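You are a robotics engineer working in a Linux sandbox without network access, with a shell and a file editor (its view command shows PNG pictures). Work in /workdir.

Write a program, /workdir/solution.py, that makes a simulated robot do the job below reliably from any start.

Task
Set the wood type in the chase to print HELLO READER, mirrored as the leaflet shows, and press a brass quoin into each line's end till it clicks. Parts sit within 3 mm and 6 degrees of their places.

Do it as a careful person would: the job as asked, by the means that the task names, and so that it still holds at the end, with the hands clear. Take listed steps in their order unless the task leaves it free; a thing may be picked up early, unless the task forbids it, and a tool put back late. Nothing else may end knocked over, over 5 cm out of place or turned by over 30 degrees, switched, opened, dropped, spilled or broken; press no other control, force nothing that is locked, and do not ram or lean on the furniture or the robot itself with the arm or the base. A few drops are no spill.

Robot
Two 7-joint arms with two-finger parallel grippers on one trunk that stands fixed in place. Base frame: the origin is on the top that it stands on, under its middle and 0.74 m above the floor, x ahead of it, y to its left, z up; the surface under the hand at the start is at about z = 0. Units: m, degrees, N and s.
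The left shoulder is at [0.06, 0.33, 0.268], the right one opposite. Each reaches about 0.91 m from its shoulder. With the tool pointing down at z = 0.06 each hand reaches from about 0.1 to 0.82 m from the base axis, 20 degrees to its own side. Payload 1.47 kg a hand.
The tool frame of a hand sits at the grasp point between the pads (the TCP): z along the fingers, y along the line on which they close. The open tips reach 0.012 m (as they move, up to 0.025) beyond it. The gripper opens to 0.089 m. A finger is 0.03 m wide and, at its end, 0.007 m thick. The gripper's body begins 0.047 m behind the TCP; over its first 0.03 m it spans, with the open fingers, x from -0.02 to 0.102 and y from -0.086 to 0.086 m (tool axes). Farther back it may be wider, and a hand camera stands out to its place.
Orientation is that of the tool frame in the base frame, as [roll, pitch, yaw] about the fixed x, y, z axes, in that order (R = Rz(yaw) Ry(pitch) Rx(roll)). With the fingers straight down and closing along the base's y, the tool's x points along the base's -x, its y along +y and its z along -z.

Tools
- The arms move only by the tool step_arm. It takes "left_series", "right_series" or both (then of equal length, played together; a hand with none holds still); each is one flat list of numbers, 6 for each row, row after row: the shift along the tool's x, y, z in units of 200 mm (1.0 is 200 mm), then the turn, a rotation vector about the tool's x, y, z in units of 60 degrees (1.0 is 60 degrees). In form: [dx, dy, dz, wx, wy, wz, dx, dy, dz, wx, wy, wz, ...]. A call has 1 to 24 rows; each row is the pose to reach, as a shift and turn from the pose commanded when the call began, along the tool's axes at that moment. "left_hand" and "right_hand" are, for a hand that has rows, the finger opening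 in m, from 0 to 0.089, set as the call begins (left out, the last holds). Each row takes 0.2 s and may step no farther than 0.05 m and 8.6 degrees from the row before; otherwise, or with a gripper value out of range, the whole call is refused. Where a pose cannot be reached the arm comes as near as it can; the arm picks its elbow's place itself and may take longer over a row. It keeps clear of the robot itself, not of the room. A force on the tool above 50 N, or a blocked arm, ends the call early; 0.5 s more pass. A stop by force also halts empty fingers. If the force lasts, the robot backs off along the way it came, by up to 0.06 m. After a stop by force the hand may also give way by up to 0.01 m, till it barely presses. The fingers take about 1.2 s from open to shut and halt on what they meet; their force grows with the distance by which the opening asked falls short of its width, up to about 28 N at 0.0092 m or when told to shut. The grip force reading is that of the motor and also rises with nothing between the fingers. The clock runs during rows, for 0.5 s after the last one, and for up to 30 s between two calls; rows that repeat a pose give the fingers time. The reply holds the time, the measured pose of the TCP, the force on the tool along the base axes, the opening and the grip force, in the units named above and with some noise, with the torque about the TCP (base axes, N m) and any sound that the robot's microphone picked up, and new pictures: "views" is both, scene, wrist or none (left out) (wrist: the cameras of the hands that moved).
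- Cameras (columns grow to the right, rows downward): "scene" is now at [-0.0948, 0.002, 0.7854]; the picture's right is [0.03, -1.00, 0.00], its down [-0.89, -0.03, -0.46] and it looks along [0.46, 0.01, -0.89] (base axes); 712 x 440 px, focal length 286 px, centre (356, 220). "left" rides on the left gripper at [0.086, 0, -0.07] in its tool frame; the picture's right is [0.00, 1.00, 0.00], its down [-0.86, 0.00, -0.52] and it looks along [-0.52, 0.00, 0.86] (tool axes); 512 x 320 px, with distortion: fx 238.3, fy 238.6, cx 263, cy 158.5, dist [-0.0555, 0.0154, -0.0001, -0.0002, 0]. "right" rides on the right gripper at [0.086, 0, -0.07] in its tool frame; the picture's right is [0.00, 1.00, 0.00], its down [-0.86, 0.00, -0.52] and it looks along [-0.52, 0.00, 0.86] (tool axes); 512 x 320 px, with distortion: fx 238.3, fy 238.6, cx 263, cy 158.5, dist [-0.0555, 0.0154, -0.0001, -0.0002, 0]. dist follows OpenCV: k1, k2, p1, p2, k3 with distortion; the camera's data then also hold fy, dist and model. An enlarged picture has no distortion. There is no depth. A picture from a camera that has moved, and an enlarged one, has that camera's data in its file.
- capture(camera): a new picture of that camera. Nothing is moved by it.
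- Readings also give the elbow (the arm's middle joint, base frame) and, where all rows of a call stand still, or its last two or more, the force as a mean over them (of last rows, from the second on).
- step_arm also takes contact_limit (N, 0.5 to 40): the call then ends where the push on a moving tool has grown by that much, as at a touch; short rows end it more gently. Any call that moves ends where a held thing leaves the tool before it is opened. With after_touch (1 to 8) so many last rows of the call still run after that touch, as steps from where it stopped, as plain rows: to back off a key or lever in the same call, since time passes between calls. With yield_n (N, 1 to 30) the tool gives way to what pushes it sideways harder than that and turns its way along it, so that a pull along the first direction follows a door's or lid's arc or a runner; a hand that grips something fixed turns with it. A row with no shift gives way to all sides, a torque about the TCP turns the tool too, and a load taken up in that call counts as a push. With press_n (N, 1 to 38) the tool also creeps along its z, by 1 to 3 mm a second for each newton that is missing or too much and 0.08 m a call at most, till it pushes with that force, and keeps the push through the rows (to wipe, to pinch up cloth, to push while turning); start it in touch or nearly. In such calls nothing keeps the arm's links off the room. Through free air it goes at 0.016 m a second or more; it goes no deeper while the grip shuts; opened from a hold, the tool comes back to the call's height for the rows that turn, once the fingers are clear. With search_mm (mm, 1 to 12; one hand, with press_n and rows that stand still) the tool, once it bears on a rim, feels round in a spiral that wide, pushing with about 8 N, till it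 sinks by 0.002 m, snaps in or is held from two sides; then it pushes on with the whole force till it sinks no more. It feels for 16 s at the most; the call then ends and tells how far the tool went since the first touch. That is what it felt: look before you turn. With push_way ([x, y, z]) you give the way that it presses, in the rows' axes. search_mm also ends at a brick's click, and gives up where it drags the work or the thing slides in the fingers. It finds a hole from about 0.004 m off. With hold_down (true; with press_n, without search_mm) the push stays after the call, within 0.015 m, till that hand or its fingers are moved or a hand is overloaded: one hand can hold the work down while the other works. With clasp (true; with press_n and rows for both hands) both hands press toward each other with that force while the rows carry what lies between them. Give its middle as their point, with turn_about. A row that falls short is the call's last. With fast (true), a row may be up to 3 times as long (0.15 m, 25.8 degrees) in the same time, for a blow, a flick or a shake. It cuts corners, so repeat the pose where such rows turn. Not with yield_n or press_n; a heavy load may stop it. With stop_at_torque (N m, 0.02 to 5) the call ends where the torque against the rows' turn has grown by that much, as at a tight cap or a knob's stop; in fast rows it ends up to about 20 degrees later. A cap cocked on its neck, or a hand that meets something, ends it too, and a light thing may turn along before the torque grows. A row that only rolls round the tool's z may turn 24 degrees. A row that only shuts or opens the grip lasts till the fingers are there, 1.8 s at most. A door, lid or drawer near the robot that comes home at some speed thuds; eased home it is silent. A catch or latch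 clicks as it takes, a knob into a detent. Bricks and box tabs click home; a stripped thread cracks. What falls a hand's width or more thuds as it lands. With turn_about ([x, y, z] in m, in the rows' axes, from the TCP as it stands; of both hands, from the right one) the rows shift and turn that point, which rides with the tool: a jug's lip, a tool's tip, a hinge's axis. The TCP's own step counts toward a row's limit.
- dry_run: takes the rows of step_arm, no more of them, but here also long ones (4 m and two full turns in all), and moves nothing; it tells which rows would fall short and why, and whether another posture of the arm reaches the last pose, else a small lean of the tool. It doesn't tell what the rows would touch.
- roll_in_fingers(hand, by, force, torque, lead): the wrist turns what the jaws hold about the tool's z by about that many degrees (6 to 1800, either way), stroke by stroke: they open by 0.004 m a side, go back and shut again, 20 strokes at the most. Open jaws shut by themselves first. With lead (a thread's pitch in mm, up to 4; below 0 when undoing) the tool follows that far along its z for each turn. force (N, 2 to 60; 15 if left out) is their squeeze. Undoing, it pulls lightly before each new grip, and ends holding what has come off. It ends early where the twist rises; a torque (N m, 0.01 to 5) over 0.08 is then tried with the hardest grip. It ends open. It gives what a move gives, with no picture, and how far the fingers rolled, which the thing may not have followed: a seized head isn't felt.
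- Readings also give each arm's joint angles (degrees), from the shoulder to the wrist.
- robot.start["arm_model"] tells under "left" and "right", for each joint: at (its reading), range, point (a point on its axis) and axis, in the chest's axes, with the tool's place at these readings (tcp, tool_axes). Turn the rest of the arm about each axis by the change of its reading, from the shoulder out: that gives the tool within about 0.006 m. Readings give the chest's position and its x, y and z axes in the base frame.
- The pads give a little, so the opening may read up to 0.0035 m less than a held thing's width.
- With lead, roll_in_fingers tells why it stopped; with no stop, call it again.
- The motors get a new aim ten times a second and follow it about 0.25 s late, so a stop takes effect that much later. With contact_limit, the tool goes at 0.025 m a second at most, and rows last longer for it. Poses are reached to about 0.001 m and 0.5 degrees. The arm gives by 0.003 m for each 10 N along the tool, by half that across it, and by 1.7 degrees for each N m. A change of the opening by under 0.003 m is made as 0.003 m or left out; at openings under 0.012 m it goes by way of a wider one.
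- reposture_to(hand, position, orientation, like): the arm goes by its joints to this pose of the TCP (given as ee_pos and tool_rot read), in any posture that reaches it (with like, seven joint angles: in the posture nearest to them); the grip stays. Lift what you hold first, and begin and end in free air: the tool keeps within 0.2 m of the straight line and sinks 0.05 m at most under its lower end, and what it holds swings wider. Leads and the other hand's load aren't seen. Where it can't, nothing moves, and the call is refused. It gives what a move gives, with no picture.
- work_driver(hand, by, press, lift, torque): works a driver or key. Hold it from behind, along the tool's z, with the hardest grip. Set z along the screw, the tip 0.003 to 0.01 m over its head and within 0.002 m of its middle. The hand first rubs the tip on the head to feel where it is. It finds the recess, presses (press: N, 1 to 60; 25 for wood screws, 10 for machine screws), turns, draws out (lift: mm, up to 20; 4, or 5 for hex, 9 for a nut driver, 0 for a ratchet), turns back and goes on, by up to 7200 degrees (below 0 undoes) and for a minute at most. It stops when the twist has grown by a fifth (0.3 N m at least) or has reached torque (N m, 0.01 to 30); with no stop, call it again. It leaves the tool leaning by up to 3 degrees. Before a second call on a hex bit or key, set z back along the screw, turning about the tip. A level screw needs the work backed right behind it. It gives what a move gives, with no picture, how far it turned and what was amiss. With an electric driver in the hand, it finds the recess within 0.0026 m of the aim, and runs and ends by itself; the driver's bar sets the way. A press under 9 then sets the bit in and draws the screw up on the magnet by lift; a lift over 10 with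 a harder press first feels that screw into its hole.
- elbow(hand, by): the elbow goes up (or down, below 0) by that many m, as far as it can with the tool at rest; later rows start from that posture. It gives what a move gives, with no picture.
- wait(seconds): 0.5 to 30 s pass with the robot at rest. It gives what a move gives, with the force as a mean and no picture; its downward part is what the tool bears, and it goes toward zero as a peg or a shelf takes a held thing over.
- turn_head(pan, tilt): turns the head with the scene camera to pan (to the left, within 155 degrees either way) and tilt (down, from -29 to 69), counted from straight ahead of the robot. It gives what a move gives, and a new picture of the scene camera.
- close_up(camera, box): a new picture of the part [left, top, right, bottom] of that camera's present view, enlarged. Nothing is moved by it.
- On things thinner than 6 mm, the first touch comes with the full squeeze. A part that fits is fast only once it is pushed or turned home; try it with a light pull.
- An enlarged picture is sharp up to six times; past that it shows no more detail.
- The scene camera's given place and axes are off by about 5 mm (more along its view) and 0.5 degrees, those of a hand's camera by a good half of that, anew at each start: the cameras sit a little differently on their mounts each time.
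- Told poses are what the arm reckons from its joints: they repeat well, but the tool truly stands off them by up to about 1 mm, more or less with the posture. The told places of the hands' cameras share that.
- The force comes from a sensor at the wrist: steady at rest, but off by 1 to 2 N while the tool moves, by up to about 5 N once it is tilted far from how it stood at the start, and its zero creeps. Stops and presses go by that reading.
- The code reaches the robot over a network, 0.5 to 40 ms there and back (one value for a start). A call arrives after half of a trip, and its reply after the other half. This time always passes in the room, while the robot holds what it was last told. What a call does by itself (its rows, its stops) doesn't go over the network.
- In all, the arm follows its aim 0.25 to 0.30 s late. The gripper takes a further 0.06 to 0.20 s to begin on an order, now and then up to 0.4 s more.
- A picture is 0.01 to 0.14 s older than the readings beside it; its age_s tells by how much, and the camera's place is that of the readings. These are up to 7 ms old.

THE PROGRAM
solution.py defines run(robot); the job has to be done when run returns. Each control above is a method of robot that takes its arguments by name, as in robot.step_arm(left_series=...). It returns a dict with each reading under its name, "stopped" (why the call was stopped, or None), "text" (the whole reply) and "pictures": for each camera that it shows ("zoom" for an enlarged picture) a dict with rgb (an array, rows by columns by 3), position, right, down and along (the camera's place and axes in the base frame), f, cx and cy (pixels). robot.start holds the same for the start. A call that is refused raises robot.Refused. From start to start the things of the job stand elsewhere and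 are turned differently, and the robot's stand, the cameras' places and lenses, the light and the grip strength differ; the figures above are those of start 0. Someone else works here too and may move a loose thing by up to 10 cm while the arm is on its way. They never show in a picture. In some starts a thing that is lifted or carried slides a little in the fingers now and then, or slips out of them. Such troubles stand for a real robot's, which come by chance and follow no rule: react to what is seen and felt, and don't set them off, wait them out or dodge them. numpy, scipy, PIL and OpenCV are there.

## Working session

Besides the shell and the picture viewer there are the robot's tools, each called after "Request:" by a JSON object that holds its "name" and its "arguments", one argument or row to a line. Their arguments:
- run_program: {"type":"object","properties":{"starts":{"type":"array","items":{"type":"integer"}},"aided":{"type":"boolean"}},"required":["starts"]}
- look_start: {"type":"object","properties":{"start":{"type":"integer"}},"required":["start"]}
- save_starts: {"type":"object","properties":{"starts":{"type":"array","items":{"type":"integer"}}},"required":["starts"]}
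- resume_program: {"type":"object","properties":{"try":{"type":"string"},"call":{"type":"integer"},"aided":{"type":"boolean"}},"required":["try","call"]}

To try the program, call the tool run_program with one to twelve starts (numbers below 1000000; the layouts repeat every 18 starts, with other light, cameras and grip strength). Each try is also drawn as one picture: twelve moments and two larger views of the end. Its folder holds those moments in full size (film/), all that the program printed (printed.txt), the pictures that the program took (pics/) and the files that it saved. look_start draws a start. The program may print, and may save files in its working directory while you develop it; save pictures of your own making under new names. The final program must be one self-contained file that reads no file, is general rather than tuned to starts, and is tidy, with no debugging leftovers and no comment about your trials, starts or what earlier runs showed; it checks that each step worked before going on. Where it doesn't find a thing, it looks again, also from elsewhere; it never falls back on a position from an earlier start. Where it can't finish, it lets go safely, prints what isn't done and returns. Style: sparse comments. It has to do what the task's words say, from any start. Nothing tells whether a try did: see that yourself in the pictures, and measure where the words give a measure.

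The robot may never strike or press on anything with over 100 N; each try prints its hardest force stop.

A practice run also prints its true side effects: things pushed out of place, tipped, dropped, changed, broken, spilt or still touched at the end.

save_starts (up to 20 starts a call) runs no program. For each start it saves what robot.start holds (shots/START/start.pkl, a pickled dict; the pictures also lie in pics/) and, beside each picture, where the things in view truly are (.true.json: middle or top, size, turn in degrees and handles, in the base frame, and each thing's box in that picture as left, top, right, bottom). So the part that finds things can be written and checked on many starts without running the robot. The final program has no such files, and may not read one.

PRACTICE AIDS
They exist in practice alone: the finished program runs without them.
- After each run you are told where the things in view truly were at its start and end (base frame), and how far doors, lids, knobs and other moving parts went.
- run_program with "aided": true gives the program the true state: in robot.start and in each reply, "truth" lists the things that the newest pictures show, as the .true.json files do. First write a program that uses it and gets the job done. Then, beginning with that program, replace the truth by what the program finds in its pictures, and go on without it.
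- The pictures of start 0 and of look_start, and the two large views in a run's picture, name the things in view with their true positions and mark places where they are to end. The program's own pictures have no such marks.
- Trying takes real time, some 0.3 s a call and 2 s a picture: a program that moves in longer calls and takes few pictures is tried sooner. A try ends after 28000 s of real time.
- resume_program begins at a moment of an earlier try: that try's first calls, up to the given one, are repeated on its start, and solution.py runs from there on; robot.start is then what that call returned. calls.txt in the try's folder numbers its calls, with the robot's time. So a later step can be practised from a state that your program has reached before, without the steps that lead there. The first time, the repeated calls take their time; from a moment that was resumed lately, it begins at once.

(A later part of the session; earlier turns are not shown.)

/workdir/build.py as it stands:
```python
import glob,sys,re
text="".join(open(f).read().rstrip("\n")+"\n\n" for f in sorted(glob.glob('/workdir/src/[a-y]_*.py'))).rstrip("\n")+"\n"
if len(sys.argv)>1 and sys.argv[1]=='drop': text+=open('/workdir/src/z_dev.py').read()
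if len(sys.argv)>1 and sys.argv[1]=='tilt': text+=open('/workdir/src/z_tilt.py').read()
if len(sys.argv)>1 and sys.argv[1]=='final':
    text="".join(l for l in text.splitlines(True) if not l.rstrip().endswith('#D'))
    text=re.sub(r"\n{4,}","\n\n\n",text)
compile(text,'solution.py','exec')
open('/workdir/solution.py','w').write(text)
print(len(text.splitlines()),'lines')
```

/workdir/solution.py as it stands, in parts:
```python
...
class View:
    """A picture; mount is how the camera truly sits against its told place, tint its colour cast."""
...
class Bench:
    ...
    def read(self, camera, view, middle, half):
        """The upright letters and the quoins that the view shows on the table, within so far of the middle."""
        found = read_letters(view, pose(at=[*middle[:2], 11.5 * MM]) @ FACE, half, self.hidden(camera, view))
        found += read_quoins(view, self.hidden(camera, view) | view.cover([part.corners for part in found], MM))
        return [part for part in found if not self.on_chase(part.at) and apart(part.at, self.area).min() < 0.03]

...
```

```bash
cd /workdir && sed -n 1025,1530p solution.py
```

```text
OPEN = 0.089
BEHIND = 0.0
AMPLE = 2 * MM
HOVER = pose(at=[0, 0, -0.05])
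PARKED = {hand: pose(pointing_down(0, 12), [0.27, y, 0.6]) for hand, y in zip(HANDS, (0.24, -0.24))}
PAD = np.stack(np.meshgrid(np.arange(-14, 15, 2), [0], np.arange(-12.5, 24, 2)), -1).reshape(-1, 3) * MM


def other(hand):
    return HANDS[1 - HANDS.index(hand)]


def balls(points, radius):
    return np.insert(np.array(points, float), 3, radius, axis=1)


@functools.cache
def hand_balls(opening):
    """Balls that fill a hand, in its tool frame; those behind the fingers include a margin."""
    y = opening / 2 / MM
    finger = np.vstack([balls([(x, y + 3.5, z) for x in (-12, -6, 0, 6, 12) for z in (21.5, 15, 7, -1, -11)], 4.5),
                        balls([(0, y + 7.5, z) for z in (11, 2, -8, -18)], 9),
                        balls([(0, y + 14, -30), (0, y / 2 + 36, -42), (0, y / 2 + 51, -52)], 16)])
    return np.vstack([finger, finger * [1, -1, 1, 1],
                      balls(box_points((-14, -43, -105), (24, 43, -55), 25), 18),
                      balls([(-43, 0, -92), (-43, 0, -108), (70, 0, -100), (48, 0, -118)], 24),
                      balls([(92, 0, -80)], 31),
                      balls([(0, 0, z) for z in range(-135, -300, -30)], 51)]) * MM


def gripping(opening, thickness):
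    """An open hand together with its fingers' ends as they have closed, so that they pinch no neighbour."""
    closed = hand_balls(thickness)
    return np.vstack([hand_balls(opening), closed[closed[:, 2] > -5 * MM]])


def laden(part, hold, width):
    load = apply(inv(hold), box_points(-part.shape.half + 4 * MM, part.shape.half - 4 * MM, 12 * MM))
    return np.vstack([hand_balls(width), balls(load, 5 * MM)])


def box(T, low, high, radius=0.0):
    """An obstacle: its pose, half its size and the radius by which it is rounded out."""
    return T @ pose(at=np.add(low, high) / 2), np.subtract(high, low) / 2, radius


def rod(a, b, radius):
    way = np.subtract(b, a)
    return box(pose(swung(UP, way), a), (0, 0, 0), UP * np.linalg.norm(way), radius)


def part_box(part):
    return part.T, part.shape.half + [0, 0, 0.5 * MM], 0.0


TABLE = box(np.eye(4), (-2, -2, -1), (2, 2, -2.5 * MM))
MAST = [box(np.eye(4), (-0.1, -0.025, 0.085), (0.075, 0.025, 0.1), 3 * MM), rod((0, 0, -0.1), (0, 0, 0.01), 0.06),
        rod((0, 0, 0), (0, 0, 0.1), 0.04), rod((0, 0, 0.1), (-0.095, 0, 0.785), 0.025)]
ELBOW_BULK = 0.135
HAND_ROOM = np.array([[0, 0, 0.055, 0.055], [0, 0, 0.14, 0.115]])


def clearance(boxes, centres, radii):
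    """For each set of balls (the first axis of centres), its least gap to the obstacles, up to 12 mm."""
    gaps = np.ones(centres.shape[:2])
    bottoms, span = centres[..., 2] - radii, np.array([centres.min((0, 1)), centres.max((0, 1))])
    for T, half, radius in boxes:
        extent = np.abs(T[:3, :3]) @ half + radius + 12 * MM
        if (np.abs(T[:3, 3] - span.mean(0)) > extent + np.ptp(span, axis=0) / 2 + np.max(radii)).any():
            continue
        near = bottoms < T[2, 3] + extent[2]
        beyond = np.abs(apply(inv(T), centres[near])) - half
        distance = np.linalg.norm(np.maximum(beyond, 0), axis=1) + np.minimum(beyond.max(1, initial=-9), 0) - radius
        gaps[near] = np.minimum(gaps[near], distance)
    return np.minimum((gaps - radii).min(1), 12 * MM)


def room_for(boxes, poses, hand):
    poses = np.array(poses)
    return clearance(boxes, hand[:, :3] @ poses[:, :3, :3].transpose(0, 2, 1) + poses[:, None, :3, 3], hand[:, 3])


def room_for_arm(arm, boxes, joints):
    boxes, shares = [item for item in boxes if item is not arm.column], np.linspace(0, 1, 5)[:, None]
    links = [joints[:, a, None] * (1 - shares) + joints[:, b, None] * shares for a, b in ((2, 3), (3, 5), (5, 6))]
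    walls = [(T, half, radius) for T, half, radius in boxes if half.min() > 0.4]
    return np.minimum(clearance(boxes, np.concatenate(links, axis=1), 0.06),
                      clearance(walls, joints[:, 3:5], ELBOW_BULK))


def raised(T, hand, height):
    return shifted(T, UP * max(0, height - (apply(T, hand[:, :3])[:, 2] - hand[:, 3]).min()))


def backed_off(T):
    return shifted(T @ pose(at=UP * -0.03), UP * 0.025)


def detour(A, B, spin, hubs):
    """From A to B by way of hubs (x, y, share): there the tool is upright and has made that share of its turn."""
    stops = [pose(pointing_down(yaw_of(A) + spin * share), [x, y, min(A[2, 3], B[2, 3])]) for x, y, share in hubs]
    turns = spin * np.diff([0, *(share for _, _, share in hubs), 1])
    return sum((glide(P, Q, spin=angle) for P, Q, angle in zip([A, *stops], [*stops, B], turns)), [])


def ways(arm, A, B):
    """Lists of hubs: none at first, then one ahead of the shoulder, then one ahead of the trunk."""
    yield ()
    if min(A[0, 3], B[0, 3]) > BEHIND:
        for x, y in (0.4, arm.shoulder[1] * 0.9), (0.33, 0):
            for shares in ((0.5,), (0, 1), (0,), (1,)):
                yield tuple((x, y, share) for share in shares)


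def strayed(T, end):
    """How far a pose lies from a path's end; a straight lift counts little."""
    return np.linalg.norm((T - end)[:3, 3] * [1, 1, 0.1]) + gap(T, end)[1] / 600


def routes(arm, q, A, B, hand, boxes, then=()):
    """Clear paths from A to B, low ones first, each with its last posture; the poses in then must follow on."""
    ends = room_for(boxes, [A, B], hand)
    if ends[1] < 0 or not arm.may_reach(B):
        return
    short, tried = wrap(yaw_of(B) - yaw_of(A)), set()
    spins = [spin for spin in (short, short - np.copysign(360, short)) if arm.may_spin(q, A, B, spin)]
    for heights, hubs, spin in itertools.product(((0.045, 0.12), (0.21,), (0.31,)), ways(arm, A, B), spins):
        for height in heights:
            tops = raised(A, hand, height), raised(B, hand, height)
            way = hubs, spin, tops[0][2, 3], tops[1][2, 3]
            if way in tried:
                continue
            tried.add(way)
            path = distinct([A] + glide(A, tops[0]) + detour(*tops, spin, hubs) + glide(tops[1], B))[1:] or [B]
            leeway = [[strayed(T, end) * 0.1 - 0.5 * MM for T in path] for end in (A, B)]
            if (room_for(boxes, path, hand) < np.minimum(np.minimum(*(ends[:, None] + leeway)), 10 * MM)).any():
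                continue
            reached = arm.follow(q, path + list(then))
            if reached is None:
                break
            links = room_for_arm(arm, boxes, reached[1])
            if links.min() >= min(links[0], 0):
                yield path, reached[0]
                break


def leaps(arm, q, A, B, hand, boxes, then=()):
    """Like routes, for an end far back: high poses, with their postures, that lead between shoulder and mast."""
    if min(A[0, 3], B[0, 3]) > BEHIND:
        return
    side, foot = -np.sign(arm.shoulder[1]), arm.shoulder * [1, 1, 0]
    for height, spin in itertools.product((0.12, 0.17, 0.21), (120, 30)):
        lane = [pose(pointing_down(side * (swing - spin)), foot + about("z", side * swing)[:, 0] * radius)
                for swing, radius in ((25, 0.3), (85, 0.21), (135, 0.24))]
        stops = ([A] if A[0, 3] <= BEHIND else lane) + ([B] if B[0, 3] <= BEHIND else lane[::-1])
        start, *stops = (raised(T, hand, height) for T in stops)
        postures = [arm.posture(T) for T in stops]
        if any(posture is None for posture in postures) or room_for(boxes, [start, *stops], hand).min() < 0.01:
            continue
        joints = np.array([arm.forward(posture)[1] for posture in postures])
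        if room_for_arm(arm, boxes, joints).min() > 0.01 and next(routes(arm, q, A, start, hand, boxes), None):
            for _, last in itertools.islice(routes(arm, postures[-1], stops[-1], B, hand, boxes, then), 1):
                yield (start, list(zip(stops, postures))), last


def distinct(path):
    return path[:1] + [B for A, B in zip(path, path[1:]) if not np.allclose(A, B, atol=1e-4)]


# ---------------------------------------------------------------- ways to hold a part

class Move:
    """How a hand takes a part; hold is the tool's pose in the part's frame.

    The part goes into the chase, turned by facing, or else onto the table with its axes rolled.
    """

    def __init__(self, hand, part, hold, opening, facing=None, rolled=None, margin=0.0):
        self.hand, self.part, self.hold, self.opening, self.margin = hand, part, hold, opening, margin
        self.facing, self.rolled = facing, rolled
        self.width = round(2 * np.abs(hold[:3, 1]) @ part.shape.half, 4)
        self.thickness = 2 * part.shape.half[np.abs(hold[:3, 1]).argmax()]

    def over(self, T):
        return T @ self.facing @ self.hold

    @property
    def pick(self):
        return self.part.T @ self.hold

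    @property
    def load(self):
        return laden(self.part, self.hold, self.width)

    def room(self, boxes):
        return room_for(boxes, [self.pick], gripping(self.opening, self.thickness))[0]

    def lifted(self, boxes):
        """Where the hand takes the part first: straight up, or back along the fingers under an overhang."""
        ways = [shifted(self.pick, UP * 0.035), shifted(self.pick @ HOVER, UP * 0.005)]
        rooms = [room_for(boxes, [shifted(T, UP * rise) for rise in (0, 0.02, 0.04)], self.load).min() for T in ways]
        return ways[int(rooms[1] > rooms[0] + 3 * MM)]


def setting_holds(part):
    """Upright holds across the part's length, the pads a little behind the side that will meet its neighbour."""
    x, _, z = part.shape.half
    bare = (13 if part.kind == QUOIN else 12) * MM
    for cost, back in enumerate((3, 1, 7)):
        for yaw in (0, 180):
            yield cost, pose(pointing_down(yaw), [x - (back + 15) * MM, 0, bare - z + TIP])


def pad_overlaps(part, holds):
    """For holds along one line, the lesser of the areas (square mm) in which the two pads meet the part."""
    line, half = holds[0, :3, 1], part.shape.half
    axis, pads = np.abs(line).argmax(), np.array([apply(hold, PAD) for hold in holds])
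    met = [pads + (side * half[axis] - pads[..., [axis]]) / line[axis] * line for side in (-1, 1)]
    return 4 * (np.abs(met) < half + 1e-6).all(-1).sum(-1).min(0)


def closing_lines(part):
    """Ways for the jaws to close: a cost, the line, the level line under it and the part's axes when it is set down.

    Where a tilted part leaves no room to bank the hand with it, level jaws take it by its edges.
    """
    for axis, side in itertools.product(np.flatnonzero(np.abs(part.T[2, :3]) < 0.72), (-1, 1)):
        line = side * part.T[:3, axis]
        level_line = unit(line * [1, 1, 0])
        bank = swung(level_line, line)
        level = levelled(bank.T @ part.T[:3, :3])
        yield abs(line[2]), line, level_line, level
        if abs(line[2]) > 0.1:
            yield 3, level_line, level_line, bank @ level


def staging_holds(part, boxes):
    """Holds at any lean, by cost, each with its opening and the axes, rolled toward upright, to set the part in."""
    found = []
    for base, line, level_line, level in closing_lines(part):
        shares, yaw, bank = np.abs(line @ part.T[:3, :3]), heading(line) + 90, swung(level_line, line)
        width, thickness = 2 * shares @ part.shape.half, 2 * part.shape.half[shares.argmax()]
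        for roll, lean in itertools.product((0, 82, -82), (0, 10, -10, 20, -20, 28, -28, 36, 45, 54, 62)):
            rolled = turn(level_line * np.radians(roll)) @ level
            if roll and rolled[2, 2] < level[2, 2] + 0.5:
                continue
            rot = bank @ pointing_down(yaw, lean)
            low = part.corners[:, 2].min() + 15 * MM * abs(rot[2, 0])
            tips = [UP * (low + rise * MM - part.at[2]) + about("z", yaw)[:, 0] * aside * MM
                    for rise in (1.5, 6, 11, 16, 21) for aside in range(-20, 21, 4)]
            picks = [pose(rot, part.at + bank @ tip - rot[:, 2] * TIP) for tip in tips]
            holds = inv(part.T) @ np.array(picks)
            overlap, puts = pad_overlaps(part, holds), part.shape.resting(rolled, [0, 0]) @ holds
            leans = abs(lean) + np.degrees(np.arccos(np.clip(-puts[0, 2, 2], -1, 1)))
            for cost, spare in enumerate((12 * MM, 6 * MM)):
                hand = gripping(round(width + spare, 3), thickness)
                rooms = np.minimum(room_for(boxes, picks, hand), AMPLE)
                fits = (overlap > 35) & (rooms > 0.5 * MM) & (room_for([TABLE], puts, hand) > 2.5 * MM)
                if fits.any():
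                    merit = np.minimum(overlap, 260) / 150 + 1.6 * rooms / AMPLE - 3 * (overlap < 90)
                    best = np.argmax(np.where(fits, merit, -np.inf))
                    cost += base + leans / 60 - merit[best] + 4 * (levelled(rolled)[2, 2] < 0.9) * (not roll)
                    found.append((cost, holds[best], round(width + spare, 3), rolled))
                    if rooms[best] == AMPLE and overlap[best] > 200:
                        break
    return sorted(found, key=lambda item: item[0])


# ---------------------------------------------------------------- knowing the table

class Place:
    """Where a part belongs, in the chase's frame; part is the one that has been set there."""

    def __init__(self, kind, row, along):
        self.kind, self.row, self.part = kind, row, None
        quoin = kind == QUOIN
        self.T = SHAPES[kind].resting(np.eye(3), [along, SLOTS[row, :, 1].mean()], BED + quoin * 0.5 * MM)
        self.entry = shifted(self.T, [0 if quoin else -3 * MM, 0, 0])

    def __str__(self):
        return f"the {self.kind} of {LINES[self.row]}"


def places():
    """The leaflet's order: each line from right to left, then its quoin."""
    for row, (line, ((left, _), (right, _))) in enumerate(zip(LINES, SLOTS)):
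        for letter in line:
            yield Place(letter, row, right - WIDTH[letter] / 2)
            right -= WIDTH[letter]
        yield Place(QUOIN, row, (left + right) / 2)


class Bench:
    """What is known of the table, and the ways to look at it and to move over it."""

    def __init__(self, robot):
        self.body = Body(robot)
        self.eyes = Eyes(self.body)
        self.places = list(places())
        self.parts, self.patches = [], []
        self.given_up = Counter()
        self.scenery, self.furniture, self.caution = [TABLE, *MAST], [], 1.0
        self.resting = {hand: self.body.joints(hand) for hand in HANDS}
        self.trails = {hand: [] for hand in HANDS}
        self.active = None
        self.chase = self.leaflet = self.area = self.spots = None

    def set_parts(self):
        return [place.part for place in self.places if place.part]

    def missing(self):
        needed = Counter(place.kind for place in self.places if not place.part)
        return needed - Counter(part.kind for part in self.parts) - self.given_up

    def on_chase(self, point):
        xy = apply(inv(self.chase), point)[:2]
        return (xy > CHASE[0] - 9 * MM).all() and (xy < CHASE[1] + 9 * MM).all()

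    def strays(self):
        return [part for part in self.parts if self.on_chase(part.at)]

    def likely_height(self, point):
        """That of the middle of a part which has come down there."""
        return 0.035 if self.on_chase(point) else 0.015

    def obstacles(self, hand, without=None):
        arms = self.body.arms
        return [*self.scenery, *((T, half, margin * self.caution) for T, half, margin in self.furniture),
                *(arm.column for arm in arms.values()), *arms[other(hand)].boxes(self.resting[other(hand)]),
                *(part_box(part) for part in self.parts + self.set_parts() if part is not without)]

    def routes(self, hand, goal, shape, then=(), without=None, start=None, kinds=(routes, leaps)):
        q, T = start or (self.body.joints(hand), self.body.tool(hand))
        for kind in kinds:
            yield from kind(self.body.arms[hand], q, T, goal, shape, self.obstacles(hand, without), then)

    def glide_to(self, hand, goal, shape, then=(), without=None, opening=None):
        for path, _ in itertools.islice(self.routes(hand, goal, shape, then, without, kinds=[routes]), 3):
            if self.body.reaches(hand, path + list(then)):
                self.trails[hand] = path
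                stopped = self.body.follow(hand, path + [goal], opening)
                if stopped:
                    raise Trouble("stopped on the way: " + stopped)
                return True
        return False

    def travel(self, hand, goal, shape, then=(), without=None, opening=None):
        """Goes to the goal by a clear way; gives whether there was one."""
        if self.glide_to(hand, goal, shape, then, without, opening):
            return True
        for (start, stops), _ in self.routes(hand, goal, shape, then, without, kinds=[leaps]):
            if self.glide_to(hand, start, shape, (), without, opening) and self.body.leap(hand, stops):
                return self.glide_to(hand, goal, shape, then, without)
        return False

    def retrace(self, hand, shape):
        """Goes back along the hand's last path till a way to its parking place is open; gives whether it did."""
        tool, q, trail = self.body.tool(hand), self.body.joints(hand), self.trails[hand]
        if not trail:
            return False
        nearest = np.argmin([np.dot(gap(tool, T), (1, 0.005)) for T in trail])
        path = glide(tool, trail[nearest], 0.015) + trail[:nearest][::-1]
        rooms = room_for(self.obstacles(hand), [tool, *path], shape)
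        for count in range(1, len(path) + 1, 3):
            reached = self.body.arms[hand].follow(q, path[:count])
            if reached is None or rooms[:count + 1].min() < min(rooms[0], 0):
                break
            if next(self.routes(hand, PARKED[hand], shape, start=(reached[0], path[count - 1])), None):
                self.trails[hand] = []
                return not self.body.follow(hand, path[:count])
        return False

    def unfold(self, hand, shape):
        """Takes a hand that finds no way on back the way it came, or to some high, upright pose."""
        tool = self.body.tool(hand)
        if self.retrace(hand, shape):
            return
        for height, share, spin in itertools.product((0.3, 0.15), (0.5, 0), (0, 90, -90)):
            at = tool[:2, 3] + share * (PARKED[hand] - tool)[:2, 3]
            if self.travel(hand, pose(pointing_down(yaw_of(tool) + spin), [*at, max(height, tool[2, 3])]), shape):
                break
        self.body.raise_elbow(hand)

    def park(self, hand):
        shape = hand_balls(round(self.body.opening(hand), 3))
        for _ in range(3):
            if self.travel(hand, PARKED[hand], shape):
                self.body.raise_elbow(hand)
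                break
            self.unfold(hand, shape)
        self.resting[hand] = self.body.joints(hand)

    def use(self, hand):
        """Parks the hands but this one."""
        for idle in HANDS:
            if idle != hand and gap(self.body.tool(idle), PARKED[idle])[0] > 0.02:
                self.park(idle)
        self.active = hand

    def hands_for(self, point):
        return sorted(HANDS, key=lambda hand: self.effort(hand, point))

    def effort(self, hand, point):
        return (hand != self.active) + 10 * max(apart(point, self.body.arms[hand].shoulder) - 0.55, 0)

    def clear_view(self):
        for hand in HANDS:
            tool = self.body.tool(hand)
            self.body.go(hand, shifted(tool, UP * max(0.42 - tool[2, 3], 0)), step=0.03)
            self.resting[hand] = self.body.joints(hand)
        for _ in HANDS:
            self.use(None)

    def find_chase(self):
        """Gives the wide views in which it was found."""
        for pan in (None, 0, -35, 35):
            if pan is not None:
                self.eyes.turn_head(pan, 60)
            views = {camera: self.eyes.wide(camera) for camera in CAMERAS}
            for camera, view in views.items():
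                fits = [fit_outline(view, CHASE_OUTLINE, T, ON_TABLE, (8, 5, 3)) for T in chase_guesses(view)]
                T = max(fits, key=lambda fit: fit[1])[0]
                closer = self.eyes.look(camera, apply(T, rectangle(CHASE * 1.3, RIM)))
                T, share = max((fit_outline(closer, CHASE_OUTLINE, T @ half, ON_TABLE, (6, 4, 2.5))
                                for half in (np.eye(4), HALF_TURN)), key=lambda fit: fit[1])
                if share > 0.5:
                    self.chase = T
                    return views
        raise Hindered("the chase is not in sight")

    def find_scenery(self, views):
        for camera, view in views.items():
            view.camera = view.told @ self.eyes.mounts[camera]
        self.leaflet = find_leaflet(views.values(), self.chase)
        behind = apply(inv(self.chase) @ self.leaflet, [0, LEAFLET_DEPTH, 0])[1]
        self.scenery = [TABLE, *MAST, box(self.chase, (*CHASE[0], -1), (*CHASE[1], RIM - 2.5 * MM)),
                        box(self.chase, (-0.116, -0.012, -1), (0.116, 0.012, 0.012))]
        self.furniture = [box(self.leaflet @ PAGE, (*SHEET[0], -0.12), (*SHEET[2], 0), 8 * MM),
                          box(self.chase, (-2, behind, -1), (2, 2, 2))]
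        grid = np.stack(np.meshgrid(np.arange(-0.48, 0.49, 0.03), np.arange(-0.33, 0.3, 0.03), [0.02]), -1)
        self.area = apply(self.chase, grid.reshape(-1, 3))
        self.area = self.area[clearance(self.furniture, self.area[:, None], 0.0) > 0]
        for camera, view in views.items():
            for T, size in find_clutter(view, [apply(self.leaflet, LEAFLET)]):
                if apply(inv(self.chase), T[:3, 3])[1] < behind:
                    self.furniture.append(box(T, size * [-1, -1, -1], size, 5 * MM))

    def calibration_poses(self, hand):
        side = np.sign(self.body.arms[hand].shoulder[1])
        middle, ahead = apply(self.chase, UP * RIM), heading(self.chase[:3, 1])
        views = (90, 0, 0.19), (0, 25, 0.3), (-90, 0, 0.19), (-170, 15, 0.22), (45, 0, 0.22), (-45, 0, 0.22)
        return [self.eyes.viewpoint(hand, middle, ahead + side * yaw, lean, distance) for yaw, lean, distance in views]

    def calibrate(self, hand):
        """Finds how the hand's camera truly sits, and where the chase truly lies, from views of several sides."""
        self.use(hand)
        sightings, fits = [], []
        for goal in self.calibration_poses(hand):
            if not self.travel(hand, goal, hand_balls(OPEN), opening=OPEN):
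                continue
            view = self.eyes.look(hand, apply(self.chase, rectangle(CHASE * 1.1, RIM)))
            T, share = fit_chase(view, self.chase, view.cover(self.body.fingers(hand), 2 * MM))
            if share > 0.62:
                sightings.append((view, T))
                fits = [solve_mount(some, self.chase, MOUNT, ON_TABLE)
                        for some in itertools.combinations(sightings, min(len(sightings), 3))]
            if len(sightings) >= 3 and min(fit[2] for fit in fits) < 0.45:
                break
        if fits:
            self.eyes.mounts[hand], self.chase, _ = min(fits, key=lambda fit: fit[2])

    def hidden(self, camera, view, parts=()):
        """What the leaflet, the fingers, the chase's brass plates, the type that is set and these parts cover."""
        hidden = view.cover([apply(self.leaflet, LEAFLET), *(self.body.fingers(camera) if camera in HANDS else [])])
        plates = [apply(self.chase, rectangle(span, BED)) for span in PLATES]
        margin = 1.5 * MM + 2.5 * view.grain(view.cast(view.size / 2, 0.01))
        return hidden | view.cover(plates + [part.corners for part in [*self.set_parts(), *parts]], margin)

    def read(self, camera, view, middle, half):
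        """The upright letters and the quoins that the view shows on the table, within so far of the middle."""
        found = read_letters(view, pose(at=[*middle[:2], 11.5 * MM]) @ FACE, half, self.hidden(camera, view))
        found += read_quoins(view, self.hidden(camera, view) | view.cover([part.corners for part in found], MM))
        return [part for part in found if not self.on_chase(part.at) and apart(part.at, self.area).min() < 0.03]

    def unknown_patches(self, camera, view):
        """Patches of wood or brass that are no known part: the hull of each and about where it lies."""
        for _, hull in find_patches(view, self.hidden(camera, view, self.parts), 0.12):
            yield hull, view.cast(centre_of(hull), self.likely_height(view.cast(centre_of(hull), 0.035)))

    def notice(self, found):
        """Takes sightings into the list of parts, unless a finer or better one tells the same."""
        for part in found:
            known = [old for old in self.parts if apart(old.at, part.at) < 18 * MM]
            if not any(old.grain < 0.6 * part.grain and old.kind == part.kind and apart(old.at, part.at) < 8 * MM
                       or part.grain > 0.6 * MM and old.grain < np.inf and old.score > part.score for old in known):
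                self.parts = [old for old in self.parts if old not in known] + [part]

    def scan(self, camera, points):
        for view in self.eyes.tiles(camera, points):
            shown = points[view.inside(view.project(points), -20)]
            if len(shown):
                middle = (shown.min(0) + shown.max(0)) / 2
                found = self.read(camera, view, middle, np.ptp(shown, axis=0).max() / 2 + 0.02)
                self.notice([part for part in found if part.score > 0.6])
                self.patches += [at for _, at in self.unknown_patches(camera, view)]
```

```bash
cd /workdir && sed -n 1530,2016p solution.py
```

```text
    def survey(self):
        self.use(None)
        for camera in CAMERAS:
            self.scan(camera, self.area)

    def aim(self, hand, point, yaws, leans, distance):
        """Points the hand's camera at the point in the first of these ways that is open; gives whether one was."""
        for yaw, lean in itertools.product(yaws, leans):
            goal = self.eyes.viewpoint(hand, np.r_[point[:2], self.likely_height(point)], yaw, lean, distance)
            if next(self.routes(hand, goal, hand_balls(OPEN)), None):
                self.use(hand)
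                if self.travel(hand, goal, hand_balls(OPEN), opening=OPEN):
                    return True
        return False

    def look_round(self, point):
        """Scans the table round the point from a hand brought near it."""
        for (distance, leans), hand in itertools.product(((0.34, (15, 0)), (0.45, (0, -15))), self.hands_for(point)):
            now = yaw_of(self.body.tool(hand))
            if self.aim(hand, point, (now, heading(point), now + 90, now - 90, now + 180), leans, distance):
                return self.scan(hand, self.area[apart(self.area, point) < 0.2])

    def examine(self, point):
        """Looks at a spot from all sides for a missing part that has toppled, or has come down on the chase."""
        silhouettes, sides_seen, blanks = [], [], 0
        for hand in self.hands_for(point):
            for yaw in yaw_of(self.body.tool(hand)) + np.array([0, 90, 180, 270, 315, 225, 135, 45]):
                if len(silhouettes) == 4 or blanks > 1 + len(silhouettes) or not self.missing():
                    break
                repeated = any(abs(wrap(yaw - side)) < 40 for side in sides_seen)
                if repeated or not self.aim(hand, point, [yaw], (-15, 0), 0.21):
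                    continue
                sides_seen.append(yaw)
                view = self.eyes.look(hand, np.r_[point[:2], 0] + corners((-0.05, -0.05, 0), (0.05, 0.05, 0.055)))
                self.notice([part for part in self.read(hand, view, point, 0.08) if part.kind != QUOIN])
                hull, at = min(self.unknown_patches(hand, view), key=lambda patch: apart(patch[1], point),
                               default=(None, None))
                if hull is None or apart(at, point) > 0.06:
                    blanks += 1
                    continue
                silhouettes.append(Silhouette(view, hull, self.hidden(hand, view, self.parts)))
                point = meeting_point(silhouettes) if len(silhouettes) > 2 else at
        if len(silhouettes) < 2 or not self.missing():
            return
        part = max((fit_tumbled(kind, silhouettes) for kind in self.missing()), key=lambda fit: fit.score)
        if part.flat:
            part.T = pose(levelled(part.T[:3, :3]), part.at)
        if part.flat and part.corners[:, 2].min() < 4 * MM:
            part.T = part.shape.resting(part.T[:3, :3], part.at)
        if part.score > 0.25:
            self.parts.append(part)

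    def doubt_quoins(self):
        """A block on its end can pass for a quoin: where too many are known, they count as unknown patches."""
        quoins = [part for part in self.parts if part.kind == QUOIN]
        if len(quoins) > sum(place.kind == QUOIN and not place.part for place in self.places):
            self.parts = [part for part in self.parts if part not in quoins]
            self.patches += [part.at for part in quoins]

    def looks(self, point):
        """Takes one look after another: round the point, with all cameras, at the chase, into each nook."""
        if point is not None:
            yield self.look_round(point)
        yield self.survey()
        if point is not None:
            yield self.doubt_quoins()
            self.patches += [point, *(part.at for part in self.set_parts()[1::2])]
            yield
        unseen = self.area
        while len(unseen) > 0.15 * len(self.area):
            nook = unseen[np.argmin(apart(unseen, self.chase[:3, 3] / 2))]
            yield self.look_round(nook)
            unseen = unseen[apart(unseen, nook) > 0.17]

    def search(self, point=None):
        """Looks for the parts that are missing; those that do not turn up are given up for now."""
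        if not self.missing():
            return
        self.patches, examined = [], []
        for _ in self.looks(point):
            for patch in sorted(self.patches, key=lambda at: apart(at, self.chase[:3, 3] if point is None else point)):
                known = [*examined, *(part.at for part in self.parts)]
                if self.missing() and all(apart(patch, at) > 0.018 for at in known) and self.is_open(patch):
                    examined.append(patch)
                    self.examine(patch)
            if not self.missing():
                return
        self.given_up += self.missing()

    def is_open(self, point):
        """Whether the point is on the free part of the table, not at a box, a tray or the robot's foot."""
        room = clearance(MAST + self.furniture, point[None, None], 0.0)[0]
        return apart(point, self.area).min() < 0.04 and room > -2 * MM

    def settle_in(self):
        self.clear_view()
        views = self.find_chase()
        self.find_scenery(views)
        for hand in HANDS:
            self.calibrate(hand)
        self.use(None)
        view = self.eyes.look("scene", apply(self.chase, rectangle(CHASE * 1.3, RIM)))
        T, share = fit_chase(view, self.chase, None)
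        if share > 0.5:
            self.eyes.mounts["scene"] = solve_mount([(view, T)], self.chase, 2 * MOUNT, np.zeros(6))[0]
        self.find_scenery(views)
        self.search()
        marks = [part.at for part in self.parts] + [arm.shoulder for arm in self.body.arms.values()]
        hull = cv2.convexHull(np.vstack([marks, apply(self.leaflet, LEAFLET[:2])])[:, :2].astype(np.float32))
        self.spots = np.array([at for at in self.area[:, :2] if cv2.pointPolygonTest(hull, at, True) > 0.01])


# ---------------------------------------------------------------- the job

class Job(Bench):
    def __init__(self, robot):
        super().__init__(robot)
        self.held = self.last_seen = None
        self.failures = []

    # ---- choosing a move

    def reach(self, move):
        """The posture and pose in which the hand has lifted the part, if it can get there."""
        hand, pick = move.hand, move.pick
        failures = sum(who == hand and np.all(np.less(gap(T, pick), (0.012, 8))) for who, T in self.failures)
        if failures > (move.opening - move.width < 9 * MM):
            return None
        boxes, shape = self.obstacles(hand, move.part), hand_balls(move.opening)
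        descent = glide(pick @ HOVER, pick, 0.015)
        if room_for(boxes, descent, shape).min() < 0:
            return None
        lifted = move.lifted(boxes)
        route = next(self.routes(hand, pick @ HOVER, shape, [*descent, lifted], move.part), None)
        return route and (route[1], lifted)

    def plan_setting(self, place, parts, margin):
        options = []
        for part, hand in itertools.product(parts, HANDS):
            tool = self.body.tool(hand)
            for half, (cost, hold), spare in itertools.product((np.eye(4), HALF_TURN)[:1 + part.symmetric],
                                                               setting_holds(part), (12, 6)):
                move = Move(hand, part, half @ hold, round(LENGTH + spare * MM, 3), facing=half, margin=margin)
                distance, angle = gap(tool, move.pick @ HOVER)
                cost = 0.8 * cost + (spare < 12) + self.effort(hand, part.at) + min(distance, 0.3) + angle / 400
                options.append((cost, len(options), move))
        hopeless = set()
        for _, _, move in sorted(options):
            way = (move.hand, move.part, round(yaw_of(move.pick)) % 360, move.facing[0, 0] > 0)
            if way in hopeless or move.room(self.obstacles(move.hand, move.part)) < margin:
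                continue
            start, put = self.reach(move), move.over(self.chase @ place.entry)
            above = shifted(put, UP * 0.03)
            if start and next(self.routes(move.hand, above, move.load, [put], move.part, start), None):
                return move
            hopeless.add(way)
        return None

    def plan_staging(self, parts):
        for part in parts:
            boxes = self.obstacles(self.active or HANDS[0], part)
            for _, hold, opening, rolled in staging_holds(part, boxes)[:30]:
                for hand in self.hands_for(part.at):
                    move = Move(hand, part, hold, opening, rolled=rolled)
                    start = self.reach(move)
                    if start and next(self.puts(move, start), None) is not None:
                        return move
        return None

    def puts(self, move, start=None, shunned=None):
        """Tool poses that set the part down on an open spot, the handiest first."""
        hand, part = move.hand, move.part
        boxes, empty = self.obstacles(hand, part), hand_balls(move.opening)
        here = (start[1] if start else self.body.tool(hand)) @ inv(move.hold)
        reach = apart(self.spots, self.body.arms[hand].shoulder)
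        spots = self.spots[(reach > 0.3) & (reach < 0.62)]
        if not len(spots):
            return
        spots = spots[room_for(boxes, [pose(at=[*at, 0]) for at in spots], HAND_ROOM) > 0]
        costs = apart(spots, here[:3, 3]) + 2 * apart(spots, self.chase[:3, 3])
        if shunned is not None:
            costs += apart(spots, shunned) < 0.07
        options = [(cost + abs(spin) / 900, spin, *at)
                   for cost, at in zip(costs, spots) for spin in range(-180, 180, 30)]
        after = Part(part.kind, part.shape.resting(levelled(move.rolled), (0, 0)))
        onward = next(setting_holds(after))[1] if after.upright else staging_holds(after, [TABLE])[0][1]
        tried = [(0, part.at)] * int(gap(pose(move.rolled), part.T)[1] < 15)
        for _, spin, *at in sorted(options):
            if len(tried) == 14:
                return
            put = part.shape.resting(about("z", spin) @ move.rolled, at) @ move.hold
            away, again = backed_off(put), pose(about("z", spin), [*at, 0]) @ after.T @ onward
            if any(spin == angle and apart(at, spot) < 0.15 for angle, spot in tried) \
                    or room_for(boxes, [put, away, again, again @ HOVER], empty).min() < 0:
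                continue
            tried.append((spin, at))
            route = next(self.routes(hand, shifted(put, UP * 0.035), move.load, [put, away], part, start), None)
            if route and next(self.routes(hand, PARKED[hand], empty, (), part, (route[1], away)), None):
                yield put

    def plan(self, place):
        """The next move for this place; what has come down on the chase is dealt with first."""
        parts = self.strays() or sorted((part for part in self.parts if part.kind == place.kind),
                                        key=lambda part: (not part.upright, -part.score))
        ready = [part for part in parts if part.upright and part.kind == place.kind]
        move = self.plan_setting(place, ready, AMPLE) or self.plan_staging(parts) or self.plan_setting(place, ready, 0)
        if move is None:
            self.failures.clear()
            self.use(None)
            self.caution /= 3
            raise Hindered("none can be reached" if parts else "none is in sight")
        return move

    # ---- handling

    def recognise(self, hand, view, part):
        """The part as the view from over it shows it, or None; its neighbours are taken note of."""
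        found = self.read(hand, view, part.at, 0.07)
        on_table = part.flat and part.corners[:, 2].min() < 3 * MM and not self.on_chase(part.at)
        readable = on_table and (part.upright or part.kind == QUOIN)
        there = [new for new in found if apart(new.at, part.at) < 0.02]
        if readable and there:
            self.notice(found)
            return next((new for new in there if new.kind == part.kind), None)
        self.notice([new for new in found if new not in there])
        spread = flat_freedom(part.T) if part.flat else freedom((0.5, 0.5, 0.5), (1, 1, 1))
        hidden = self.hidden(hand, view, self.parts)
        T, share = fit_outline(view, part.shape.outline, part.T, spread, (4, 2.5, 1.5, 1), hidden)
        if share < (0.5 if readable else 0.3) or readable and part.kind not in (QUOIN, likeliest_letter(view, T)):
            return None
        self.parts.append(Part(part.kind, T, share, view.grain(part.at)))
        return self.parts[-1]

    def approach(self, move):
        """Goes over the part and looks at it; gives whether the move still suits what is seen."""
        hand, part, planned = move.hand, move.part, move.pick
        self.use(hand)
        self.last_seen = part.at
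        arrived = False
        try:
            arrived = self.travel(hand, planned @ HOVER, hand_balls(move.opening), [planned], part, move.opening)
        finally:
            self.failures += [] if arrived else [(hand, planned)] * 2
        if not arrived:
            return False
        self.parts.remove(part)
        view = self.eyes.look(hand, part.at + corners((-0.045, -0.045, 0), (0.045, 0.045, 0)))
        seen = self.recognise(hand, view, part)
        if seen not in self.parts:
            self.failures.append((hand, planned))
            return False
        if (part.symmetric or part.kind == "H" and part.grain < 0.6 * MM) and gap(seen.T @ HALF_TURN, part.T)[1] < 30:
            seen.T = seen.T @ HALF_TURN
        distance, angle = gap(seen.T, part.T)
        move.part = seen
        return distance < 0.012 and angle < 8 and move.room(self.obstacles(hand, seen)) > move.margin - 0.5 * MM

    def pick(self, move):
        body, hand = self.body, move.hand
        self.parts.remove(move.part)
        body.go(hand, move.pick @ HOVER, move.pick, step=0.012, contact_limit=5)
        arrived = gap(body.tool(hand), move.pick)[0] < 2.5 * MM
        if arrived:
            body.grip(hand, move.thickness - 10 * MM)
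        if not (arrived and body.holds(hand, move.thickness, move.width)):
            self.failures.append((hand, move.pick))
            body.grip(hand, move.opening)
            body.go(hand, move.pick @ HOVER, step=0.012)
            self.examine(move.part.at)
            raise Trouble("the grip missed" if arrived else "the fingers met something")
        self.held = move
        stopped = body.go(hand, move.lifted(self.obstacles(hand)), step=0.012)
        self.check_grip(move, stopped)

    def check_grip(self, move, stopped=None):
        if not self.body.holds(move.hand, move.thickness, move.width):
            raise Trouble("it slipped out")
        if stopped:
            raise Trouble(stopped)

    def release(self, move, opening):
        self.body.grip(move.hand, opening)
        self.held = None
        tool = self.body.tool(move.hand)
        self.body.go(move.hand, tool @ pose(at=UP * -0.02), backed_off(tool), step=0.012)

    def set_down(self, move, shunned=None):
        """Stands the held part on an open spot. An early touch may be on a stray thing; a second means it slid."""
        body, hand = self.body, move.hand
        for put in itertools.islice(self.puts(move, shunned=shunned), 4):
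            if self.travel(hand, shifted(put, UP * 0.035), move.load, [put]):
                self.check_grip(move)
                body.go(hand, shifted(put, UP * -6 * MM), step=0.006, contact_limit=3)
                self.check_grip(move)
                if body.tool(hand)[2, 3] - put[2, 3] > 17 * MM and shunned is None:
                    body.go(hand, shifted(put, UP * 0.045))
                    return self.set_down(move, put[:3, 3])
                T = body.tool(hand) @ inv(move.hold)
                self.parts.append(Part(move.part.kind, move.part.shape.resting(levelled(T[:3, :3]), T[:3, 3])))
                return self.release(move, move.opening)
        self.unfold(hand, move.load)
        raise Hindered("no room to set it down")

    def sight(self, move, place):
        """The chase's pose as the hand's camera shows it beside the held part."""
        hand, shape = move.hand, move.part.shape
        held = self.body.tool(hand) @ inv(move.hold)
        slot = apply(self.chase @ place.T, corners((-0.035, -0.04, 0), (0.035, 0.04, 0)))
        view = self.eyes.look(hand, np.vstack([apply(held, shape.corners * 1.3), slot]))
        seen, share = fit_outline(view, shape.outline, held, freedom((3, 1.5, 0), (0, 0, 0)), (4, 2.5, 1.5, 1))
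        slid = (inv(held) @ seen)[:3, 3]
        if share < 0.25 or abs(slid[0]) > 6 * MM:
            raise Trouble("it slid in the fingers")
        solids = [apply(seen, shape.corners), *self.body.fingers(hand),
                  *(part.corners for part in self.parts + self.set_parts())]
        chase, share = fit_outline(view, CHASE_OUTLINE, self.chase, freedom((1, 3, 0.5), (0.1, 0.1, 0.5)),
                                   (3, 2, 1.2, 0.8), view.cover(solids, 1.5 * MM))
        across = (inv(self.chase @ place.entry) @ chase @ place.entry)[1, 3] - slid[1] * move.facing[0, 0]
        return self.chase @ pose(at=[0, across if share > 0.3 else 0, 0])

    def insert(self, move, place):
        """Lowers the part into its slot, feeling for the way where it lands on an edge."""
        body, hand = self.body, move.hand
        put = move.over(self.chase @ place.entry)
        if not self.travel(hand, shifted(put, UP * 0.03), move.load, [put]):
            raise Trouble("no way to the chase")
        self.check_grip(move)
        chase = self.sight(move, place)
        across, offset, height = iter((0.7, -0.7, 1.4, -1.4, 2.1, -2.1, 2.8, -2.8)), np.zeros(3), 0.03
        while np.abs(offset).max() < 7:
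            put = move.over(chase @ shifted(place.entry, offset * MM))
            if height < 0.03:
                body.go(hand, shifted(body.tool(hand), UP * 3 * MM))
            body.go(hand, shifted(put, UP * height), shifted(put, UP * -3 * MM), step=0.005, contact_limit=4)
            self.check_grip(move)
            height = body.tool(hand)[2, 3] - put[2, 3] + 3 * MM
            if height < 10 * MM:
                return chase @ pose(at=offset * [0, MM, 0])
            if height < 18.5 * MM:
                offset[:2] = offset[0] + (0.4 if place.kind == QUOIN else -0.4), next(across, np.inf)
            else:
                offset[0] -= 1.5
        raise Trouble("it does not go in")

    def close_up(self, move, place, chase):
        """Slides the letter along the slot till it meets its neighbour."""
        body, hand = self.body, move.hand
        tool = body.tool(hand)
        goal = move.over(chase @ shifted(place.T, [3 * MM, 0, 0]))
        goal[2, 3] = tool[2, 3] + 0.8 * MM
        body.go(hand, shifted(tool, UP * 0.8 * MM), goal, step=0.001, contact_limit=5)
        self.check_grip(move)

    def press_home(self, move, place, chase):
        """Lets go of the quoin and presses on its top with shut fingers till it clicks."""
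        body, hand = self.body, move.hand
        body.grip(hand, LENGTH + 8 * MM)
        self.held = None
        touch = pose(body.tool(hand)[:3, :3], apply(chase @ place.T, [-10 * MM, 0, 10 * MM + TIP]))
        body.go(hand, shifted(body.tool(hand), UP * 16 * MM), step=0.008)
        body.grip(hand, 0)
        body.go(hand, shifted(touch, UP * 7 * MM), shifted(touch, UP * -3 * MM), step=0.005, contact_limit=3)
        body.press(hand)
        body.go(hand, shifted(touch, UP * 0.035), step=0.012, opening=0.06)

    def shows(self, view, place):
        """Whether the view shows the right letter at this place, the right way round."""
        T, spread = self.chase @ place.T, freedom((5, 2, 0), (0, 0, 5))
        seen = fit_face(view, place.kind, fit_face(view, place.kind, T, spread, 1.0).T, spread, 0.45)
        return seen.score > 0.85 and gap(seen.T, T)[0] < 5 * MM

    def check_place(self, hand, place):
        T = self.chase @ place.T
        self.last_seen = T[:3, 3]
        if place.kind == QUOIN and not self.body.clicked:
            raise Trouble("it has not clicked")
        around = apply(T, corners((-0.04, -0.03, 0.01), (0.04, 0.03, 0.01)))
        if place.kind != QUOIN and not self.shows(self.eyes.look(hand, around), place):
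            raise Trouble("it does not sit right")
        place.part, self.caution = Part(place.kind, T), 1.0

    def proofread(self, row):
        """The places of a line that, seen from two sides, do not show their letters."""
        doubtful = [place for place in self.places if place.row == row and place.kind != QUOIN]
        line = apply(self.chase, rectangle(SLOTS[row] + [[-0.01], [0.01]], 0.03))
        hand, views = self.hands_for(line.mean(0))[0], 0
        for yaw in yaw_of(self.body.tool(hand)) + np.array([0, 90, 180, 270]):
            if doubtful and views < 2 and self.aim(hand, line.mean(0), [yaw], (15, 0), 0.26):
                view, views = self.eyes.look(hand, line), views + 1
                doubtful = [place for place in doubtful if not self.shows(view, place)]
        return doubtful if views else []

    def check_line(self, row):
        """Before a line is locked: from its first wrong place on, its letters count as loose again."""
        wrong = self.proofread(row)
        if wrong:
            for place in self.places[self.places.index(wrong[0]):]:
                if place.part and place not in wrong:
                    self.parts.append(place.part)
                place.part = None
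            self.last_seen = apply(self.chase, wrong[0].T[:3, 3])
            raise Trouble(f"{wrong[0]} is out of place")

    def advance(self, place):
        """One move toward filling the place."""
        move = self.plan(place)
        if not self.approach(move):
            return
        self.pick(move)
        if move.rolled is not None:
            return self.set_down(move)
        self.body.clicked = False
        chase = self.insert(move, place)
        if place.kind == QUOIN:
            self.press_home(move, place, chase)
        else:
            self.close_up(move, place, chase)
            self.release(move, LENGTH + 8 * MM)
        self.check_place(move.hand, place)

    def let_go(self):
        """Leaves the hand at work empty and off the table."""
        hand, move = self.active, self.held
        if hand is None:
            return
        tool = self.body.tool(hand)
        if move:
            self.last_seen = tool[:3, 3]
        if move and self.body.holds(hand, move.thickness, move.width):
            self.body.go(hand, raised(tool, move.load, 0.035), step=0.012)
            move.rolled = move.part.T[:3, :3] if move.rolled is None else move.rolled
            return self.set_down(move)
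        self.held = None
        self.body.grip(hand, max(self.body.opening(hand), 0.038))
        if tool[2, 3] < 0.07:
            self.body.go(hand, backed_off(tool), step=0.012)

    def do(self):
        patience, proofread, upset = Counter(), None, False
        while place := next((place for place in self.places if not place.part), None):
            patience[place] += 1
            if patience[place] > 20:
                raise Trouble(f"{place} could not be set")
            try:
                if upset:
                    self.let_go()
                    upset = False
                if self.spots is None:
                    self.settle_in()
                self.search(self.last_seen)
                if place.kind == QUOIN and place is not proofread and not self.strays():
                    self.check_line(place.row)
                    proofread = place
                self.advance(place)
            except (Trouble, self.body.robot.Refused) as trouble:
                print(f"{place}: {trouble}")
                patience[place] += 6 if isinstance(trouble, Hindered) else 0
                self.given_up.clear()
                proofread, upset = None, True
        for row in range(len(LINES)):
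            for place in self.proofread(row):
                place.part = None

    def finish(self):
        """Puts down whatever is still held, if need be where the hand is, and takes the hands away."""
        with contextlib.suppress(Trouble):
            if self.held or not all(place.part for place in self.places):
                self.let_go()
        with contextlib.suppress(Trouble):
            if self.held:
                tool = self.body.tool(self.active)
                self.body.go(self.active, shifted(tool, -UP * tool[2, 3]), step=0.006, contact_limit=3)
                self.release(self.held, self.held.opening)
            self.use(None)


def run(robot):
    job = Job(robot)
    try:
        job.do()
    except (Trouble, robot.Refused) as trouble:
        print("Stopped:", trouble)
    finally:
        job.finish()
    left = [str(place) for place in job.places if not place.part]
    print("Not done: " + ", ".join(left) if left else "Both lines are set and locked.")
```

```bash
cd /workdir && grep -n -B3 -A3 "view = View(reply" src/c_arm.py; grep -c "#D$" src/*.py; python - <<'E'
import ast,re
src=open('/workdir/solution.py').read()
t=ast.parse(src)
names=[]
for n in ast.walk(t):
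    if isinstance(n,(ast.FunctionDef,ast.ClassDef)): names.append(n.name)
for n in t.body:
    if isinstance(n,ast.Assign):
        for x in ast.walk(n.targets[0]):
            if isinstance(x,ast.Name): names.append(x.id)
for nm in set(names):
    if len(re.findall(r'\b'+nm+r'\b',src))<2: print('unused',nm)
# unused locals / args
for f in ast.walk(t):
    if isinstance(f,ast.FunctionDef):
        st={x.id for x in ast.walk(f) if isinstance(x,ast.Name) and isinstance(x.ctx,ast.Store)}|{a.arg for a in f.args.args}
        ld={x.id for x in ast.walk(f) if isinstance(x,ast.Name) and isinstance(x.ctx,ast.Load)}
        u=st-ld-{'_','self'}
        if u: print(f.name,u)
E
```

```text
234-        span = self.size(camera) / np.clip(factor, 1, 6)
235-        corner = np.clip(middle - span / 2, 0, self.size(camera) - span)
236-        reply = self.body.robot.close_up(camera=camera, box=[int(round(v)) for v in (*corner, *(corner + span))])
237:        view = View(reply["pictures"]["zoom"], self.mounts[camera], self.tints[camera])
238-        keep(view=reply["pictures"]["zoom"], camera=camera, mount=self.mounts[camera], tint=self.tints[camera], tool=self.body.tool(camera) if camera in HANDS else None, truth=reply.get("truth"))  #D
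239-        return view
240-
src/a_geom.py:8
src/b_vision.py:0
src/c_arm.py:6
src/d_plan.py:0
src/e_task.py:34
src/z_dev.py:0
src/z_tilt.py:0
unused run
unused __str__
```

```bash
cd /workdir && python - <<'E'
p='src/c_arm.py'
L=open(p).read().split('\n')
i=[k for k,l in enumerate(L) if l.strip().startswith('view = View(reply')][0]
keep=L[i+1]
L[i:i+3]=[keep,'        return View(reply["pictures"]["zoom"], self.mounts[camera], self.tints[camera])']
open(p,'w').write('\n'.join(L))
E
python build.py final && sed -n '/def zoom/,/def wide/p' solution.py && rm -rf /tmp/src_036 && cp -r src /tmp/src_036 && cp solution.py /tmp/final_036.py && md5sum solution.py
```

```text
2015 lines
    def zoom(self, camera, middle, factor):
        span = self.size(camera) / np.clip(factor, 1, 6)
        corner = np.clip(middle - span / 2, 0, self.size(camera) - span)
        reply = self.body.robot.close_up(camera=camera, box=[int(round(v)) for v in (*corner, *(corner + span))])
        return View(reply["pictures"]["zoom"], self.mounts[camera], self.tints[camera])

    def wide(self, camera):
86afed4af6470d78243854a1d9e5f364  solution.py
```

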